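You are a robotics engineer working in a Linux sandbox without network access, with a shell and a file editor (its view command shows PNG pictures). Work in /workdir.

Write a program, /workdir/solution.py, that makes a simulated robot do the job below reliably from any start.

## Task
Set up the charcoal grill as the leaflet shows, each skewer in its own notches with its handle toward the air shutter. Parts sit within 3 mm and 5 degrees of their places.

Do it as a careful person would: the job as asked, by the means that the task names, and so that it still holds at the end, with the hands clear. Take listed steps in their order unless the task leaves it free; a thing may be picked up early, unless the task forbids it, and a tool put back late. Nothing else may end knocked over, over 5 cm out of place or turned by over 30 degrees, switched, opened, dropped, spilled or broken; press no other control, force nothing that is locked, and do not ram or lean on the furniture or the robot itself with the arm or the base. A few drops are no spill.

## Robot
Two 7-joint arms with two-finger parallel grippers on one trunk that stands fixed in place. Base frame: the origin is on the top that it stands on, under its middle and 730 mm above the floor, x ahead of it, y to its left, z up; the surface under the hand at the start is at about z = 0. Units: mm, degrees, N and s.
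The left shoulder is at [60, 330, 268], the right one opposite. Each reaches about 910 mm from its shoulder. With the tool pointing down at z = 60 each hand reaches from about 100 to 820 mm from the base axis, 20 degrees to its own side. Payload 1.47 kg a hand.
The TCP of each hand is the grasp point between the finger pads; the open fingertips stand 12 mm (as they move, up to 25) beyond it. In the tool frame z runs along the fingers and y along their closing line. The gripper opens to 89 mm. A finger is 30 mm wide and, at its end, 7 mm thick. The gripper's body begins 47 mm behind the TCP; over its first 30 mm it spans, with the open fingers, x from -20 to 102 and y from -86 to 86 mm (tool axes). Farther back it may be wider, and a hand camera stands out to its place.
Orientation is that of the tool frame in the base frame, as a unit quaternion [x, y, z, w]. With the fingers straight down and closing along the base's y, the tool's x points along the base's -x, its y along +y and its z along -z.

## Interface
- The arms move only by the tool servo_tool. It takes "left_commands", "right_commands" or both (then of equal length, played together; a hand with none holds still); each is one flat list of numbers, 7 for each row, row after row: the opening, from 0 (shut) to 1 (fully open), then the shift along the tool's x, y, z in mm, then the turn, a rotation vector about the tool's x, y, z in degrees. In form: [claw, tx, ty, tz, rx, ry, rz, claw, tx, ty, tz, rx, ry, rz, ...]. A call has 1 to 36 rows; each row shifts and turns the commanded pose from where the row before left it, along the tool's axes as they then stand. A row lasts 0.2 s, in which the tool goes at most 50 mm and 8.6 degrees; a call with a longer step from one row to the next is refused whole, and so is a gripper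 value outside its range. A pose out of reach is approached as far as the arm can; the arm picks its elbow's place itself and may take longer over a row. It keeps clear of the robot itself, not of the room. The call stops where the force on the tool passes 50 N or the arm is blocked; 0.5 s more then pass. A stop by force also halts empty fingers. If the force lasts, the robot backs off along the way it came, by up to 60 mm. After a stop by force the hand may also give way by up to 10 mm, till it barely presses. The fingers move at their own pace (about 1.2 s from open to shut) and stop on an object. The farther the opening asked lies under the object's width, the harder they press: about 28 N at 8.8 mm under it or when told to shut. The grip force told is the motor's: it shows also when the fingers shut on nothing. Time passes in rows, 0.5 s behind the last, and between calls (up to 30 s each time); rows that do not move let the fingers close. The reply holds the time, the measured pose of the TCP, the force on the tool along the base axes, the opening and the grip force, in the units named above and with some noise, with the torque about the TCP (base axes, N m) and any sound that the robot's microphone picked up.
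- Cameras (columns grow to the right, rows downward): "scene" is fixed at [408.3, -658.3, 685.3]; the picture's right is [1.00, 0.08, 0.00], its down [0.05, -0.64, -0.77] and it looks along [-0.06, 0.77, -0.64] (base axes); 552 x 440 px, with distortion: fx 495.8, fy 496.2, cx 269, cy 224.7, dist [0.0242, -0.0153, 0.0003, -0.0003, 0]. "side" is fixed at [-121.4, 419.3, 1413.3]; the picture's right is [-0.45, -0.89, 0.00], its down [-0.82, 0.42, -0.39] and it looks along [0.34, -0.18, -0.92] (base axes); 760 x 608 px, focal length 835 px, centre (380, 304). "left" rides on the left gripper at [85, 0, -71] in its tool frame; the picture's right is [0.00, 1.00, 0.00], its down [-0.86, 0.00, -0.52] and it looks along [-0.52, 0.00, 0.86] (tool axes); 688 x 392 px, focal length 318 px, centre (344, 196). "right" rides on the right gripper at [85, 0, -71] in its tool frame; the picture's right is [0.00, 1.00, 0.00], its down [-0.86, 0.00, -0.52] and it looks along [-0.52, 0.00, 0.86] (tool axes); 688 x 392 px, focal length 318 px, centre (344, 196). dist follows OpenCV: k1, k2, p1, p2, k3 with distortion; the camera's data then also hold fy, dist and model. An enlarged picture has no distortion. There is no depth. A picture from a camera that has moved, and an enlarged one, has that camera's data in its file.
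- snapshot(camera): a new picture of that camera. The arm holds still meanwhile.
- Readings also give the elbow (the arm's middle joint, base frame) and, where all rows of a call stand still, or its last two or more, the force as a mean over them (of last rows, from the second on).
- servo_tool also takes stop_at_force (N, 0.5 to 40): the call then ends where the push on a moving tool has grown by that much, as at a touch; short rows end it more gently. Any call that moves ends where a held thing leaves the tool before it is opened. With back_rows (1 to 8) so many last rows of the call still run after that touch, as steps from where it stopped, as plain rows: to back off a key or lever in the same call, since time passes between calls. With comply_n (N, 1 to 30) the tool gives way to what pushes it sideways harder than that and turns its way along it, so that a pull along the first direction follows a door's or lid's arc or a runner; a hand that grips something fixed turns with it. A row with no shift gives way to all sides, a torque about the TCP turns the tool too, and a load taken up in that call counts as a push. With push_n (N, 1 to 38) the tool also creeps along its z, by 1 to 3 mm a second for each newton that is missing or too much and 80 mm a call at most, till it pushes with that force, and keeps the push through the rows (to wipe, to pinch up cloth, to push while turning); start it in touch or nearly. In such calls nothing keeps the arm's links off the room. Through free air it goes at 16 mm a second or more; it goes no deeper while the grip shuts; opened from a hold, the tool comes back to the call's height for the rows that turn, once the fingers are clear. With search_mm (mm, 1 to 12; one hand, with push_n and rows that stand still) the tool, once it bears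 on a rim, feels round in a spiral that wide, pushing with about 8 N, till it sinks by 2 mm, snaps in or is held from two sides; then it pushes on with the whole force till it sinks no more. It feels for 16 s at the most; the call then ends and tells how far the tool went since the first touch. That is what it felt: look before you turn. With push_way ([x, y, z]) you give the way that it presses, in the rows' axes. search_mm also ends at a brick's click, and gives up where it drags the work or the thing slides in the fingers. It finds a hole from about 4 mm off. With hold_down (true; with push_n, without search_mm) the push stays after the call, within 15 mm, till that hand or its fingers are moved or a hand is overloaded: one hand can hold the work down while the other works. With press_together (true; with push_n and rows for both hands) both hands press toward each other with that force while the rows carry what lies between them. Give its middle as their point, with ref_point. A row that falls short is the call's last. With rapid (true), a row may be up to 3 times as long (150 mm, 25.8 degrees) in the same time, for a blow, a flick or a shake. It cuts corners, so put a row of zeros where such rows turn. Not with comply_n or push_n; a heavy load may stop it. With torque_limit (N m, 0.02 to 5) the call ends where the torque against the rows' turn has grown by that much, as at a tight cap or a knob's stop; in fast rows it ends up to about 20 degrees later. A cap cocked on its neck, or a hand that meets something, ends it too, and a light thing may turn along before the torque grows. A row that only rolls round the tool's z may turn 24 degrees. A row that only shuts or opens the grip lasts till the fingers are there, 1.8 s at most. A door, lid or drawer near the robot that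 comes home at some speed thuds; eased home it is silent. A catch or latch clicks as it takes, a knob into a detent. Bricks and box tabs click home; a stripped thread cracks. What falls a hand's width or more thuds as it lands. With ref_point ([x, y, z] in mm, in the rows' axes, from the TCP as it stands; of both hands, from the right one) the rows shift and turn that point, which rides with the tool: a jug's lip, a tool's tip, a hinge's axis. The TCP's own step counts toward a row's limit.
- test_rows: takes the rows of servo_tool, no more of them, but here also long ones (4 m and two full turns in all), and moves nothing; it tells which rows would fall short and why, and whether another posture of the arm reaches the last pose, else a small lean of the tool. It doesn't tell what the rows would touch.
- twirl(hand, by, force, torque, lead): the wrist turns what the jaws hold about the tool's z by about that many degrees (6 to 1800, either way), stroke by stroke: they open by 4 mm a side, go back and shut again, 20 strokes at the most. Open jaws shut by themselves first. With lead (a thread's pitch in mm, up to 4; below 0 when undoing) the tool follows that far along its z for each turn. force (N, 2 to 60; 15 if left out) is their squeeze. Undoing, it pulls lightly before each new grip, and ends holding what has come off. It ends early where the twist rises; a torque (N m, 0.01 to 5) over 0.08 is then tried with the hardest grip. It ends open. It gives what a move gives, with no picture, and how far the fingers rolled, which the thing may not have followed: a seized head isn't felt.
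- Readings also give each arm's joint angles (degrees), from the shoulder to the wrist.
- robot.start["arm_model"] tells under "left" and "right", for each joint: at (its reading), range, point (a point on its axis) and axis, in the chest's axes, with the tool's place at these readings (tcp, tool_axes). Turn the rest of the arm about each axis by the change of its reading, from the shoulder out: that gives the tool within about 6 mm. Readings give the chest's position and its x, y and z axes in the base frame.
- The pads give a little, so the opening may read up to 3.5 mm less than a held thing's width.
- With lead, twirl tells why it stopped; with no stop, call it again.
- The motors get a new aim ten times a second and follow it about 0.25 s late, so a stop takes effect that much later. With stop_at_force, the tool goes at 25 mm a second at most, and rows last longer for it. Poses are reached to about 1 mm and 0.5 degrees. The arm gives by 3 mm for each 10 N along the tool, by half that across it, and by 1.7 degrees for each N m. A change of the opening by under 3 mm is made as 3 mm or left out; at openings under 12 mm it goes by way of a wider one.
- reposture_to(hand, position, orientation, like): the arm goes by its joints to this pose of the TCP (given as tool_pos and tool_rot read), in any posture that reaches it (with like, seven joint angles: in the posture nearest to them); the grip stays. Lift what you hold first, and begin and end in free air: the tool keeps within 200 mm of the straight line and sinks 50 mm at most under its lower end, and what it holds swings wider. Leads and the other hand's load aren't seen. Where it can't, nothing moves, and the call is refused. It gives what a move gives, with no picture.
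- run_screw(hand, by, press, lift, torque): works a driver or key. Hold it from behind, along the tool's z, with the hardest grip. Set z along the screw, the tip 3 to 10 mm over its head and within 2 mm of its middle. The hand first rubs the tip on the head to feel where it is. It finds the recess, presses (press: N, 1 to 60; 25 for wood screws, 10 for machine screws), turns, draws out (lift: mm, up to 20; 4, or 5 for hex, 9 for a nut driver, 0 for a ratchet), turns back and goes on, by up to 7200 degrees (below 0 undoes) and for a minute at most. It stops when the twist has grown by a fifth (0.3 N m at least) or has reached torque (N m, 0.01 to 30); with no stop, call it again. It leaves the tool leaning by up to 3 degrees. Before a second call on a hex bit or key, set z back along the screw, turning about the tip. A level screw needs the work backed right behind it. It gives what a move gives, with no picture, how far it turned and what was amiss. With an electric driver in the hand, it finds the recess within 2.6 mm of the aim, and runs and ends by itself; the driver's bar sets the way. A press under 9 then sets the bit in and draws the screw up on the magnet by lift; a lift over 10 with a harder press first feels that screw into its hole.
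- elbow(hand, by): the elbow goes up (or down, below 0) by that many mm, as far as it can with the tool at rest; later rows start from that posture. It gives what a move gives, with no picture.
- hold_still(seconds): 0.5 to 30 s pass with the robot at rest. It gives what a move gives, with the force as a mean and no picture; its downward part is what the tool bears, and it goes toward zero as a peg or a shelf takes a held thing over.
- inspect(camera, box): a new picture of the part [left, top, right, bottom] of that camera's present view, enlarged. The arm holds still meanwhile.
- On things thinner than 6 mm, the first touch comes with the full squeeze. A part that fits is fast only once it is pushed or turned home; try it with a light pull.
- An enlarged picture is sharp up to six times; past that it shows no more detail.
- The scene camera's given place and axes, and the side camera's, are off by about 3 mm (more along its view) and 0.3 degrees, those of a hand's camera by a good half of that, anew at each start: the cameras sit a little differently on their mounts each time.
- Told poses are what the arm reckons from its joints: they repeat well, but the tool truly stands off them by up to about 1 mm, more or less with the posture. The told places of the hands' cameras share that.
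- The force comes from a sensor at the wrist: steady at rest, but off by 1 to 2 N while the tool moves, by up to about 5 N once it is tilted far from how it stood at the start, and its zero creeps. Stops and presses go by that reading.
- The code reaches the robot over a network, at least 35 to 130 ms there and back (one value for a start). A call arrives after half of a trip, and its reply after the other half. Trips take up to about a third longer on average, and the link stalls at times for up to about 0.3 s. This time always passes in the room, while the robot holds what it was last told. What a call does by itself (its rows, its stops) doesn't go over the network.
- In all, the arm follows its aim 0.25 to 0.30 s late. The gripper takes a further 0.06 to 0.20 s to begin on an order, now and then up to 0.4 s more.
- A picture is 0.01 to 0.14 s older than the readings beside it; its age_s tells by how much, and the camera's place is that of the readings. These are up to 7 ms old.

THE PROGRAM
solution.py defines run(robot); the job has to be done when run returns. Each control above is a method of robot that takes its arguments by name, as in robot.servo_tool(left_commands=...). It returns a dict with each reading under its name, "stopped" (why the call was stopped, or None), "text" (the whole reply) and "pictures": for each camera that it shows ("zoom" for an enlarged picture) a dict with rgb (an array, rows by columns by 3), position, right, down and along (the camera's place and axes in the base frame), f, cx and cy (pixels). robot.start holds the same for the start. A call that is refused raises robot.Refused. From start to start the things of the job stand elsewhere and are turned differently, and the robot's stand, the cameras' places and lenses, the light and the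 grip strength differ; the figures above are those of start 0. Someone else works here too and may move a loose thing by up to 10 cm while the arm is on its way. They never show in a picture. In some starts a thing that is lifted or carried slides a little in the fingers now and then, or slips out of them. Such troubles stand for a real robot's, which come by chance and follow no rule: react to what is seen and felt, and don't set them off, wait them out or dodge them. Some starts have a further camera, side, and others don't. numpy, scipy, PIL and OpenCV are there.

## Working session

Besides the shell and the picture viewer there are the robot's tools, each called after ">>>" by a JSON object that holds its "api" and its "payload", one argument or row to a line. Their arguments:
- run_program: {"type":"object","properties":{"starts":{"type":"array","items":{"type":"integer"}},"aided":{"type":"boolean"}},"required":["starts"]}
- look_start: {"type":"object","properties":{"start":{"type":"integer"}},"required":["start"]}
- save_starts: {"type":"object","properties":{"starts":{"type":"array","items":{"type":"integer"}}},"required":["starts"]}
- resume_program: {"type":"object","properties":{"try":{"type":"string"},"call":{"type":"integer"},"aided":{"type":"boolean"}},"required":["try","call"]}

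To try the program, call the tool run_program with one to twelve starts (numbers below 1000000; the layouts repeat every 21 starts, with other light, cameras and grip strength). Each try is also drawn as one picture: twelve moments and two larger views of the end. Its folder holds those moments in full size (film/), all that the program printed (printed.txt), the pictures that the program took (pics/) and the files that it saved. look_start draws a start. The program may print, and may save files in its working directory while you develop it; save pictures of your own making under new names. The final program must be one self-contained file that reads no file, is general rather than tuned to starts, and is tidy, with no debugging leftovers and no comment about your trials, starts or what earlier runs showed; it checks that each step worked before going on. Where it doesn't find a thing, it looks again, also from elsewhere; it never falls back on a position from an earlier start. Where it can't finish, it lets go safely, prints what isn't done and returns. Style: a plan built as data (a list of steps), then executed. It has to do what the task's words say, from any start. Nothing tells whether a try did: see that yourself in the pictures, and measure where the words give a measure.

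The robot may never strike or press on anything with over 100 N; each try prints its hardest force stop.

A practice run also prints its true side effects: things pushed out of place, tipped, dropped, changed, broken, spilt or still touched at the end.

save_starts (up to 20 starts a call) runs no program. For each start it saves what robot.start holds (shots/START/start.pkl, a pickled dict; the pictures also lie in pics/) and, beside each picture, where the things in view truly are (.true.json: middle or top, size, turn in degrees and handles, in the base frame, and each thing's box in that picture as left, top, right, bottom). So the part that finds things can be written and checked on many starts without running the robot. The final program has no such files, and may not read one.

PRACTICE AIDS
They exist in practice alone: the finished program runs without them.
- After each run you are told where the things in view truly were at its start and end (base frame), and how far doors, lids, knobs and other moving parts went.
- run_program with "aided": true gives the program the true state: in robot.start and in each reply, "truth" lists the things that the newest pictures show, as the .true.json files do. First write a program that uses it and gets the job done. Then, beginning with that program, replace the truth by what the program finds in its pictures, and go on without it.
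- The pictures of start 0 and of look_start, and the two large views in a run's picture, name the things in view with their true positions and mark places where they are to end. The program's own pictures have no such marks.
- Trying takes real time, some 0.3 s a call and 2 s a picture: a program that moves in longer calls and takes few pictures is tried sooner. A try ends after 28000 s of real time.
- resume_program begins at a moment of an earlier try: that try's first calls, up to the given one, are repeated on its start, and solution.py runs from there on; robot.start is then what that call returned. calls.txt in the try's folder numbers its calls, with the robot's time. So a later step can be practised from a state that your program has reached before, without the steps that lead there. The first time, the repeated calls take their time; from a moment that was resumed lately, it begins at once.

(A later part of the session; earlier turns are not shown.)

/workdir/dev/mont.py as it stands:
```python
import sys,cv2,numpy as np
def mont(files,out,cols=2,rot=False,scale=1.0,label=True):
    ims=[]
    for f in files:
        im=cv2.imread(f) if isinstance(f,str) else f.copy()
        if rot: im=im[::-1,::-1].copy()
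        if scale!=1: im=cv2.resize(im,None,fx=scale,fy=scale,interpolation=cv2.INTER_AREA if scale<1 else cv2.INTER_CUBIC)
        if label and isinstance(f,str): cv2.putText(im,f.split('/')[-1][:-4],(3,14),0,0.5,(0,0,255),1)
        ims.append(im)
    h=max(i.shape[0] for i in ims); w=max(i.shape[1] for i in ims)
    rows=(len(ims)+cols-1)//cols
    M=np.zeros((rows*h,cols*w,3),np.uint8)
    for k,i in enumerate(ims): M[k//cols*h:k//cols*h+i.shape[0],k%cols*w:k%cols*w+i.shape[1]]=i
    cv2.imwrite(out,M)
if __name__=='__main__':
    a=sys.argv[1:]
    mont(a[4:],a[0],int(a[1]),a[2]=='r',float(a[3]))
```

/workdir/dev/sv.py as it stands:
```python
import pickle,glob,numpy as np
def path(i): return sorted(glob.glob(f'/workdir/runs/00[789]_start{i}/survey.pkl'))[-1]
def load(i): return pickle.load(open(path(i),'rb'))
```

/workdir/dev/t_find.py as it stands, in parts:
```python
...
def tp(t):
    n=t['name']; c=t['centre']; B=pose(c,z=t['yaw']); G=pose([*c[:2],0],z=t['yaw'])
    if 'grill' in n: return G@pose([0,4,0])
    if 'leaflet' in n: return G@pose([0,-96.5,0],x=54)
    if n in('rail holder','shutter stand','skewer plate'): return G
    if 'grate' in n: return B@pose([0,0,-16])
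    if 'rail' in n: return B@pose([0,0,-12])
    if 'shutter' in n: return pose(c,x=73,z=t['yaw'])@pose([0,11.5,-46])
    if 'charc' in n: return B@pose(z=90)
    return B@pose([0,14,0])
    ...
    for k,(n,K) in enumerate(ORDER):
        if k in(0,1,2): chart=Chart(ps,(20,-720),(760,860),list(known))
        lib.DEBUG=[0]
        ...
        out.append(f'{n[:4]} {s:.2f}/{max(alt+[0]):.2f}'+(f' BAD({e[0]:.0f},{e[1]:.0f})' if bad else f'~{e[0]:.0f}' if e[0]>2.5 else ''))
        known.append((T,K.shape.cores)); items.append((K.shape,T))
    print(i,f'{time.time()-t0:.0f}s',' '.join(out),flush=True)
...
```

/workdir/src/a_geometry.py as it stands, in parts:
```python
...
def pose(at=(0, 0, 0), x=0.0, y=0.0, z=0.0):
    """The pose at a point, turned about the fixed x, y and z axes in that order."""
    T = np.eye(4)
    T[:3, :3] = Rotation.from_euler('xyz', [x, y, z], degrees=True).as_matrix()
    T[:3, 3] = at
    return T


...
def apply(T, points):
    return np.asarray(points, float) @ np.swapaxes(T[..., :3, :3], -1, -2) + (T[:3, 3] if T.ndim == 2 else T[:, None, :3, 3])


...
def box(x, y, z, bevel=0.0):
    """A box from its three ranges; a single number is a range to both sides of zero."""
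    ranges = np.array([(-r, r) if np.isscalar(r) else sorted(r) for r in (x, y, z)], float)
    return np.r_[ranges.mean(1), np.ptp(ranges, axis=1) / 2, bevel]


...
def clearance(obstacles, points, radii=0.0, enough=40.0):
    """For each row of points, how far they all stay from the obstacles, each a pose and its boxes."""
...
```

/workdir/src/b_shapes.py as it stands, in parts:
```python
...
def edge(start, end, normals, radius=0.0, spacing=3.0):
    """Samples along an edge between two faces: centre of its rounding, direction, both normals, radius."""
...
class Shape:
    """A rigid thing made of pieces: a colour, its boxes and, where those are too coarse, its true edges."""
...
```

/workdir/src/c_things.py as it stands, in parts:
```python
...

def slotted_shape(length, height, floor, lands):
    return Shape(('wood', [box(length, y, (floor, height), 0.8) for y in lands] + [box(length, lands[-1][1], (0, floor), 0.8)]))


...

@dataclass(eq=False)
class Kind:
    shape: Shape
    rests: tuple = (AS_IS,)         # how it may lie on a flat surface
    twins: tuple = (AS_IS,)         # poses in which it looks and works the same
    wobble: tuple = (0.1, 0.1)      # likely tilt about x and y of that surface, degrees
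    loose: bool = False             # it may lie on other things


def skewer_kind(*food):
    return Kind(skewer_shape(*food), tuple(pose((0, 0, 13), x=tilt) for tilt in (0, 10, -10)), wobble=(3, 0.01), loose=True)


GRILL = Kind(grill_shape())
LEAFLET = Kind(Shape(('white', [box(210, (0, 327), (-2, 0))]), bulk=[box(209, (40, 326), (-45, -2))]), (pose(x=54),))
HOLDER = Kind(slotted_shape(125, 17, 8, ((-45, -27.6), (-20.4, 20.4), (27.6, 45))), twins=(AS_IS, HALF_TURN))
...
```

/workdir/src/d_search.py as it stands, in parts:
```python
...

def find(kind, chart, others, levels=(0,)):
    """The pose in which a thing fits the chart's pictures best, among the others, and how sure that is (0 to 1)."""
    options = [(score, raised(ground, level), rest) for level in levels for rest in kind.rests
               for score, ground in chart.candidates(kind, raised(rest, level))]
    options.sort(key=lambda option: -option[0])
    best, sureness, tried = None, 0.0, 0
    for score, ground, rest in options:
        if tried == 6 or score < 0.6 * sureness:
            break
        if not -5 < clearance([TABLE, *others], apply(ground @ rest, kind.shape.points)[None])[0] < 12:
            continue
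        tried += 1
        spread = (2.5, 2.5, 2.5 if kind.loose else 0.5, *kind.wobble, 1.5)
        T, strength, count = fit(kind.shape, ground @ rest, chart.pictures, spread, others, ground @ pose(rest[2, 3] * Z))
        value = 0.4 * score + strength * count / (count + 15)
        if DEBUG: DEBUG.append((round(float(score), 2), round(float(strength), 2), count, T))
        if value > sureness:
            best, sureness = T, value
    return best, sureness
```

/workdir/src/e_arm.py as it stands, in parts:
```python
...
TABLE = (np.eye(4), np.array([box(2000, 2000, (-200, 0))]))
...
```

View /workdir/v/m.png

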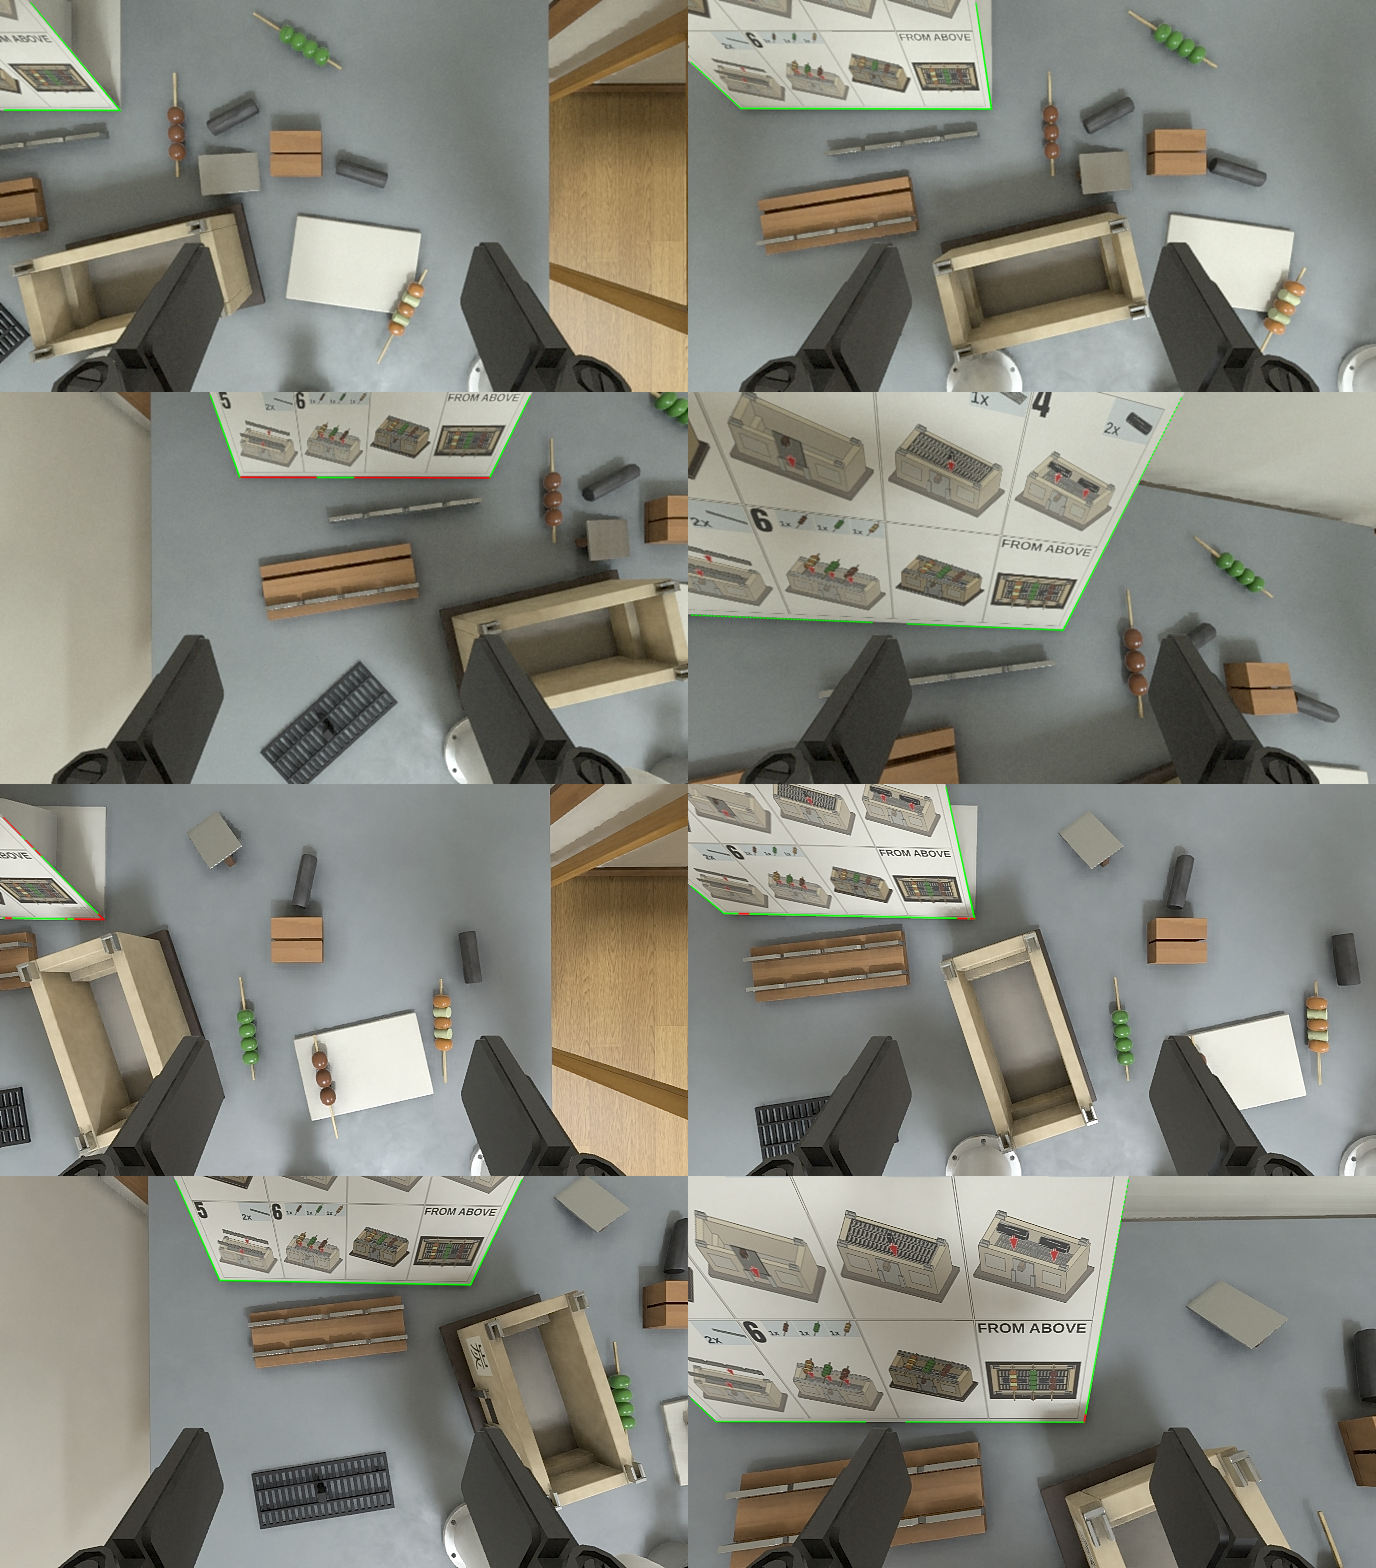

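```bash
cd /workdir; python3 - <<'E'
s=open('src/c_things.py').read()
s=s.replace("LEAFLET = Kind(Shape(('white', [box(210, (0, 327), (-2, 0))]), bulk=[box(209, (40, 326), (-45, -2))]), (pose(x=54),))",
"LEAFLET = Kind(leaflet_shape(), (pose((0, 0, 5), x=60),))")
s=s.replace('''def slotted_shape''','''def leaflet_shape():
    """The leaflet's board; only its lower part is looked for."""
    foot, rise = 210 * X, 180 * Y
    edges = edge(-foot, foot, (Z, -Y)), edge(foot, foot + rise, (Z, X)), edge(-foot, rise - foot, (Z, -X))
    return Shape(('white', [box(210, (0, 180), (-3, 0))], *edges), bulk=[box(209.5, (30, 300), (-58, -0.5))])


def slotted_shape''')
s=s.replace('''def skewer_kind''','''@dataclass(eq=False)
class Thing:
    name: str
    kind: Kind
    pose: np.ndarray = None         # where it was last seen


def solids(things):
    """The things as obstacles and screens."""
    return [(thing.pose, thing.kind.shape.cores) for thing in things]


def skewer_kind''')
open('src/c_things.py','w').write(s)
s=open('src/d_search.py').read()
s=s.replace('''        if not -5 < clearance([TABLE, *others], apply(ground @ rest, kind.shape.points)[None])[0] < 12:
            continue
''','''        if not has_room(kind, ground @ rest, others):
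            continue
''').replace("spread, others, ground","spread, solids(others), ground").replace('''def find(kind''','''def has_room(kind, T, others):
    """Whether a thing can lie like that: on something, not inside anything, and not in the place of one of its kind."""
    gap = clearance([TABLE, *solids(others)], apply(T, kind.shape.points)[None])[0]
    middle = apply(T, kind.shape.points.mean(0))[None, None]
    return -5 < gap < 12 and clearance(solids(t for t in others if t.kind is kind), middle)[0] > 5


def find(kind''')
open('src/d_search.py','w').write(s)
s=open('dev/t_find.py').read()
s=s.replace("G@pose([0,-96.5,0],x=54)","G@pose([0,-96.5,5],x=60)").replace("list(known))","solids(known))").replace("known.append((T,K.shape.cores))","known.append(Thing(n,K,T))")
open('dev/t_find.py','w').write(s)
E
dev/py dev/t_find.py 0 1 2 3 4 5 6 7 8 9 10 > /tmp/o1 & dev/py dev/t_find.py 11 12 13 14 15 16 17 18 19 20 > /tmp/o2; wait; cat /tmp/o1 /tmp/o2
```

```text
0 26s leaf 0.74/0.41 clay 0.70/0.59 rail 0.55/0.45 shut 0.79/0.50 skew 0.86/0.62~3 iron 0.68/0.59 pepp 0.57/0.49 chic 0.55/0.55~5 meat 0.75/0.65 notc 0.76/0.75 notc 0.75/0.59 char 0.64/0.61 char 0.61/0.50 air  0.64/0.44
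1 27s leaf 0.73/0.53 clay 0.59/0.51 rail 0.54/0.47 shut 0.73/0.48 skew 0.72/0.59 iron 0.59/0.52~3 pepp 0.54/0.48~5 chic 0.54/0.44~3 meat 0.53/0.48 notc 0.73/0.72~3 notc 0.72/0.65 char 0.64/0.47 char 0.47/0.46 BAD(639,48) air  0.66/0.40
2 26s leaf 0.68/0.47 clay 0.66/0.55 rail 0.69/0.58 shut 0.75/0.50 skew 0.88/0.65 iron 0.51/0.50 pepp 0.77/0.64 chic 0.60/0.55 meat 0.73/0.62 notc 0.73/0.61 notc 0.58/0.49 char 0.62/0.59 char 0.59/0.49 air  0.78/0.50
3 23s leaf 0.48/0.47 BAD(380,151) clay 0.20/0.00 BAD(192,102) rail 0.74/0.65 shut 0.80/0.54 skew 0.46/0.41 BAD(634,7) iron 0.67/0.57 pepp 0.53/0.42 BAD(439,169) chic 0.53/0.37 BAD(280,9) meat 0.70/0.00~6 notc 0.79/0.69 notc 0.70/0.58 char 0.70/0.68 char 0.68/0.58 air  0.63/0.48
4 26s leaf 0.63/0.48 clay 0.68/0.56 rail 0.51/0.44 shut 0.78/0.48 skew 0.88/0.62 iron 0.72/0.63 pepp 0.77/0.67~3 chic 0.68/0.55 BAD(28,180) meat 0.68/0.55 notc 0.71/0.63 BAD(7,0) notc 0.63/0.53 char 0.67/0.48 char 0.52/0.48 BAD(781,66) air  0.68/0.39
5 21s leaf 0.34/0.34 BAD(134,4) clay 0.62/0.55 rail 0.84/0.75 shut 0.77/0.57 skew 0.86/0.64 iron 0.63/0.56~4 pepp 0.59/0.48 chic 0.57/0.51 meat 0.61/0.50~3 notc 0.59/0.56 notc 0.56/0.47 char 0.70/0.47 char 0.52/0.47 BAD(693,59) air  0.67/0.49
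6 17s leaf 0.40/0.40 BAD(624,5) clay ta NONE!! rail 0.81/0.72 shut 0.75/0.49 skew 0.42/0.41 BAD(619,6) iron 0.60/0.47 pepp 0.49/0.33 BAD(260,94) chic 0.37/0.37 BAD(523,3) meat 0.34/0.31 BAD(253,107) notc 0.70/0.68 notc 0.68/0.63~5 char 0.68/0.44~3 char 0.44/0.42 BAD(306,24) air  0.45/0.40 BAD(685,42)
7 20s leaf 0.72/0.53 clay 0.62/0.51 rail 0.55/0.47 shut 0.81/0.53 skew 0.77/0.55 iron 0.63/0.52 pepp 0.59/0.53~4 chic 0.61/0.47~3 meat 0.73/0.60~3 notc 0.75/0.75 BAD(9,0) notc 0.75/0.60 BAD(8,0) char 0.72/0.67 char 0.67/0.46 air  0.72/0.46
8 18s leaf 0.40/0.37 BAD(428,154) clay ta NONE!! rail 0.51/0.42 shut 0.77/0.51 skew 0.49/0.46 BAD(524,3) iron 0.61/0.52~3 pepp 0.69/0.57 chic 0.39/0.39 BAD(286,89) meat 0.37/0.32 BAD(285,88) notc 0.74/0.73 notc 0.73/0.66 char 0.67/0.53 char 0.53/0.45 air  0.76/0.48
9 21s leaf 0.54/0.52 BAD(10,0) clay 0.58/0.52 rail 0.70/0.63 shut 0.79/0.54 skew 0.69/0.48 iron 0.67/0.58 pepp 0.71/0.61 chic 0.54/0.42 meat 0.59/0.47 notc 0.77/0.68~5 notched NONE!! char 0.73/0.67 char 0.67/0.66 BAD(256,29) air  0.56/0.39
10 23s leaf 0.68/0.53 clay 0.64/0.53 rail 0.67/0.56 shut 0.74/0.53 skew 0.92/0.61 iron 0.63/0.54 pepp 0.67/0.55~4 chic 0.69/0.56~3 meat 0.67/0.55 notc 0.75/0.62~3 notc 0.63/0.53 char 0.77/0.63 char 0.64/0.42 air  0.73/0.44
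11 27s leaf 0.70/0.42 clay 0.56/0.54 rail 0.74/0.62 shut 0.76/0.50 skew 0.81/0.54 iron 0.57/0.49~4 pepp 0.73/0.60 BAD(26,180) chic 0.67/0.54~3 meat 0.69/0.54 notc 0.57/0.47 notc 0.47/0.45 BAD(508,4) char 0.64/0.63 char 0.63/0.49 air  0.62/0.44
12 28s leaf 0.62/0.48 clay 0.59/0.52 rail 0.64/0.55 shut 0.76/0.51 skew 0.71/0.49~3 iron 0.61/0.51~4 pepp 0.67/0.53~3 chic 0.53/0.41~3 meat 0.60/0.50 notc 0.64/0.61 BAD(7,0) notc 0.60/0.50 char 0.66/0.61~3 char 0.61/0.46~3 air  0.54/0.49
13 27s leaf 0.70/0.32 clay 0.67/0.55 rail 0.50/0.42 shut 0.79/0.50 skew 0.77/0.54 iron 0.71/0.62 pepp 0.71/0.58 chic 0.57/0.49 meat 0.62/0.59 notc 0.78/0.77 BAD(8,0) notc 0.77/0.67 char 0.73/0.63 char 0.63/0.61 BAD(410,11) air  0.71/0.43
14 22s leaf 0.42/0.41 BAD(613,4) clay ta NONE!! rail 0.53/0.46~3 shut 0.81/0.48 skew 0.47/0.45 BAD(619,5) iron 0.67/0.60 pepp 0.78/0.65 chic 0.38/0.37 BAD(302,86) meat 0.53/0.52~5 notc 0.74/0.70 notc 0.71/0.53 char 0.78/0.52 char 0.52/0.48 BAD(557,84) air  0.66/0.37
15 25s leaf 0.32/0.31 BAD(93,0) clay 0.62/0.54 rail 0.73/0.63 shut 0.78/0.50 skew 0.85/0.55 iron 0.67/0.60 pepp 0.73/0.62 chic 0.55/0.51 meat 0.63/0.53 notc 0.74/0.65 notc 0.65/0.55 char 0.77/0.53 char 0.54/0.52 BAD(735,3) air  0.77/0.43
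16 22s leaf 0.60/0.36 clay 0.61/0.54 rail 0.79/0.69 shut 0.64/0.53 skew 0.64/0.52 iron 0.58/0.51 pepp 0.47/0.40 chic 0.39/0.36~3 meat 0.47/0.40 notc 0.56/0.47 notc 0.39/0.37 BAD(350,6) char 0.50/0.49 BAD(486,14) char 0.47/0.45 BAD(531,14) air  0.63/0.35
17 21s leaf 0.74/0.55 clay 0.67/0.55 rail 0.76/0.63 shut 0.76/0.49 skew 0.79/0.51 iron 0.73/0.66 pepp 0.78/0.65 chic 0.67/0.54 meat 0.71/0.59 notc 0.77/0.67 notc 0.67/0.61 char 0.67/0.50 char 0.50/0.48 BAD(433,2) air  0.79/0.42
18 21s leaf 0.74/0.30 clay 0.63/0.57 rail 0.75/0.65 shut 0.72/0.47 skew 0.77/0.55 iron 0.65/0.54 pepp 0.63/0.52~4 chic 0.72/0.57~3 meat 0.66/0.53 notc 0.75/0.63 notc 0.61/0.51 char 0.70/0.56~3 char 0.56/0.54 air  0.48/0.39 BAD(139,43)
19 21s leaf 0.30/0.28 BAD(52,0) clay 0.64/0.58 rail 0.77/0.66 shut 0.81/0.49 skew 0.81/0.62 iron 0.62/0.52 pepp 0.77/0.65 chic 0.60/0.51~4 meat 0.64/0.53~3 notc 0.81/0.70 notc 0.61/0.38~5 char 0.84/0.54 char 0.60/0.46 air  0.82/0.45
20 21s leaf 0.80/0.54 clay 0.65/0.60 rail 0.56/0.50 shut 0.78/0.52 skew 0.79/0.53 iron 0.68/0.58 pepp 0.56/0.51 BAD(26,175) chic 0.57/0.54~5 meat 0.74/0.60~3 notc 0.75/0.72~3 notc 0.72/0.63~3 char 0.67/0.64 char 0.64/0.58~3 air  0.46/0.40~3
```

```bash
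cd /workdir; cat > /tmp/a.py <<'E'
from lib import *
ims=[]
for i in (16,3):
    s=sv.load(i)['start']['pictures']
    ims+=[cv2.resize(s['scene']['rgb'][:,:,::-1],(690,550)),cv2.resize(s['side']['rgb'][:,:,::-1],(690,550))]
ims+=[cv2.imread('v/f16.png')[392:784,:688],cv2.imread('v/f16.png')[784:,688:]]
mont(ims,'v/m.png',2)
E
dev/py /tmp/a.py
```

```text
(no output)
```

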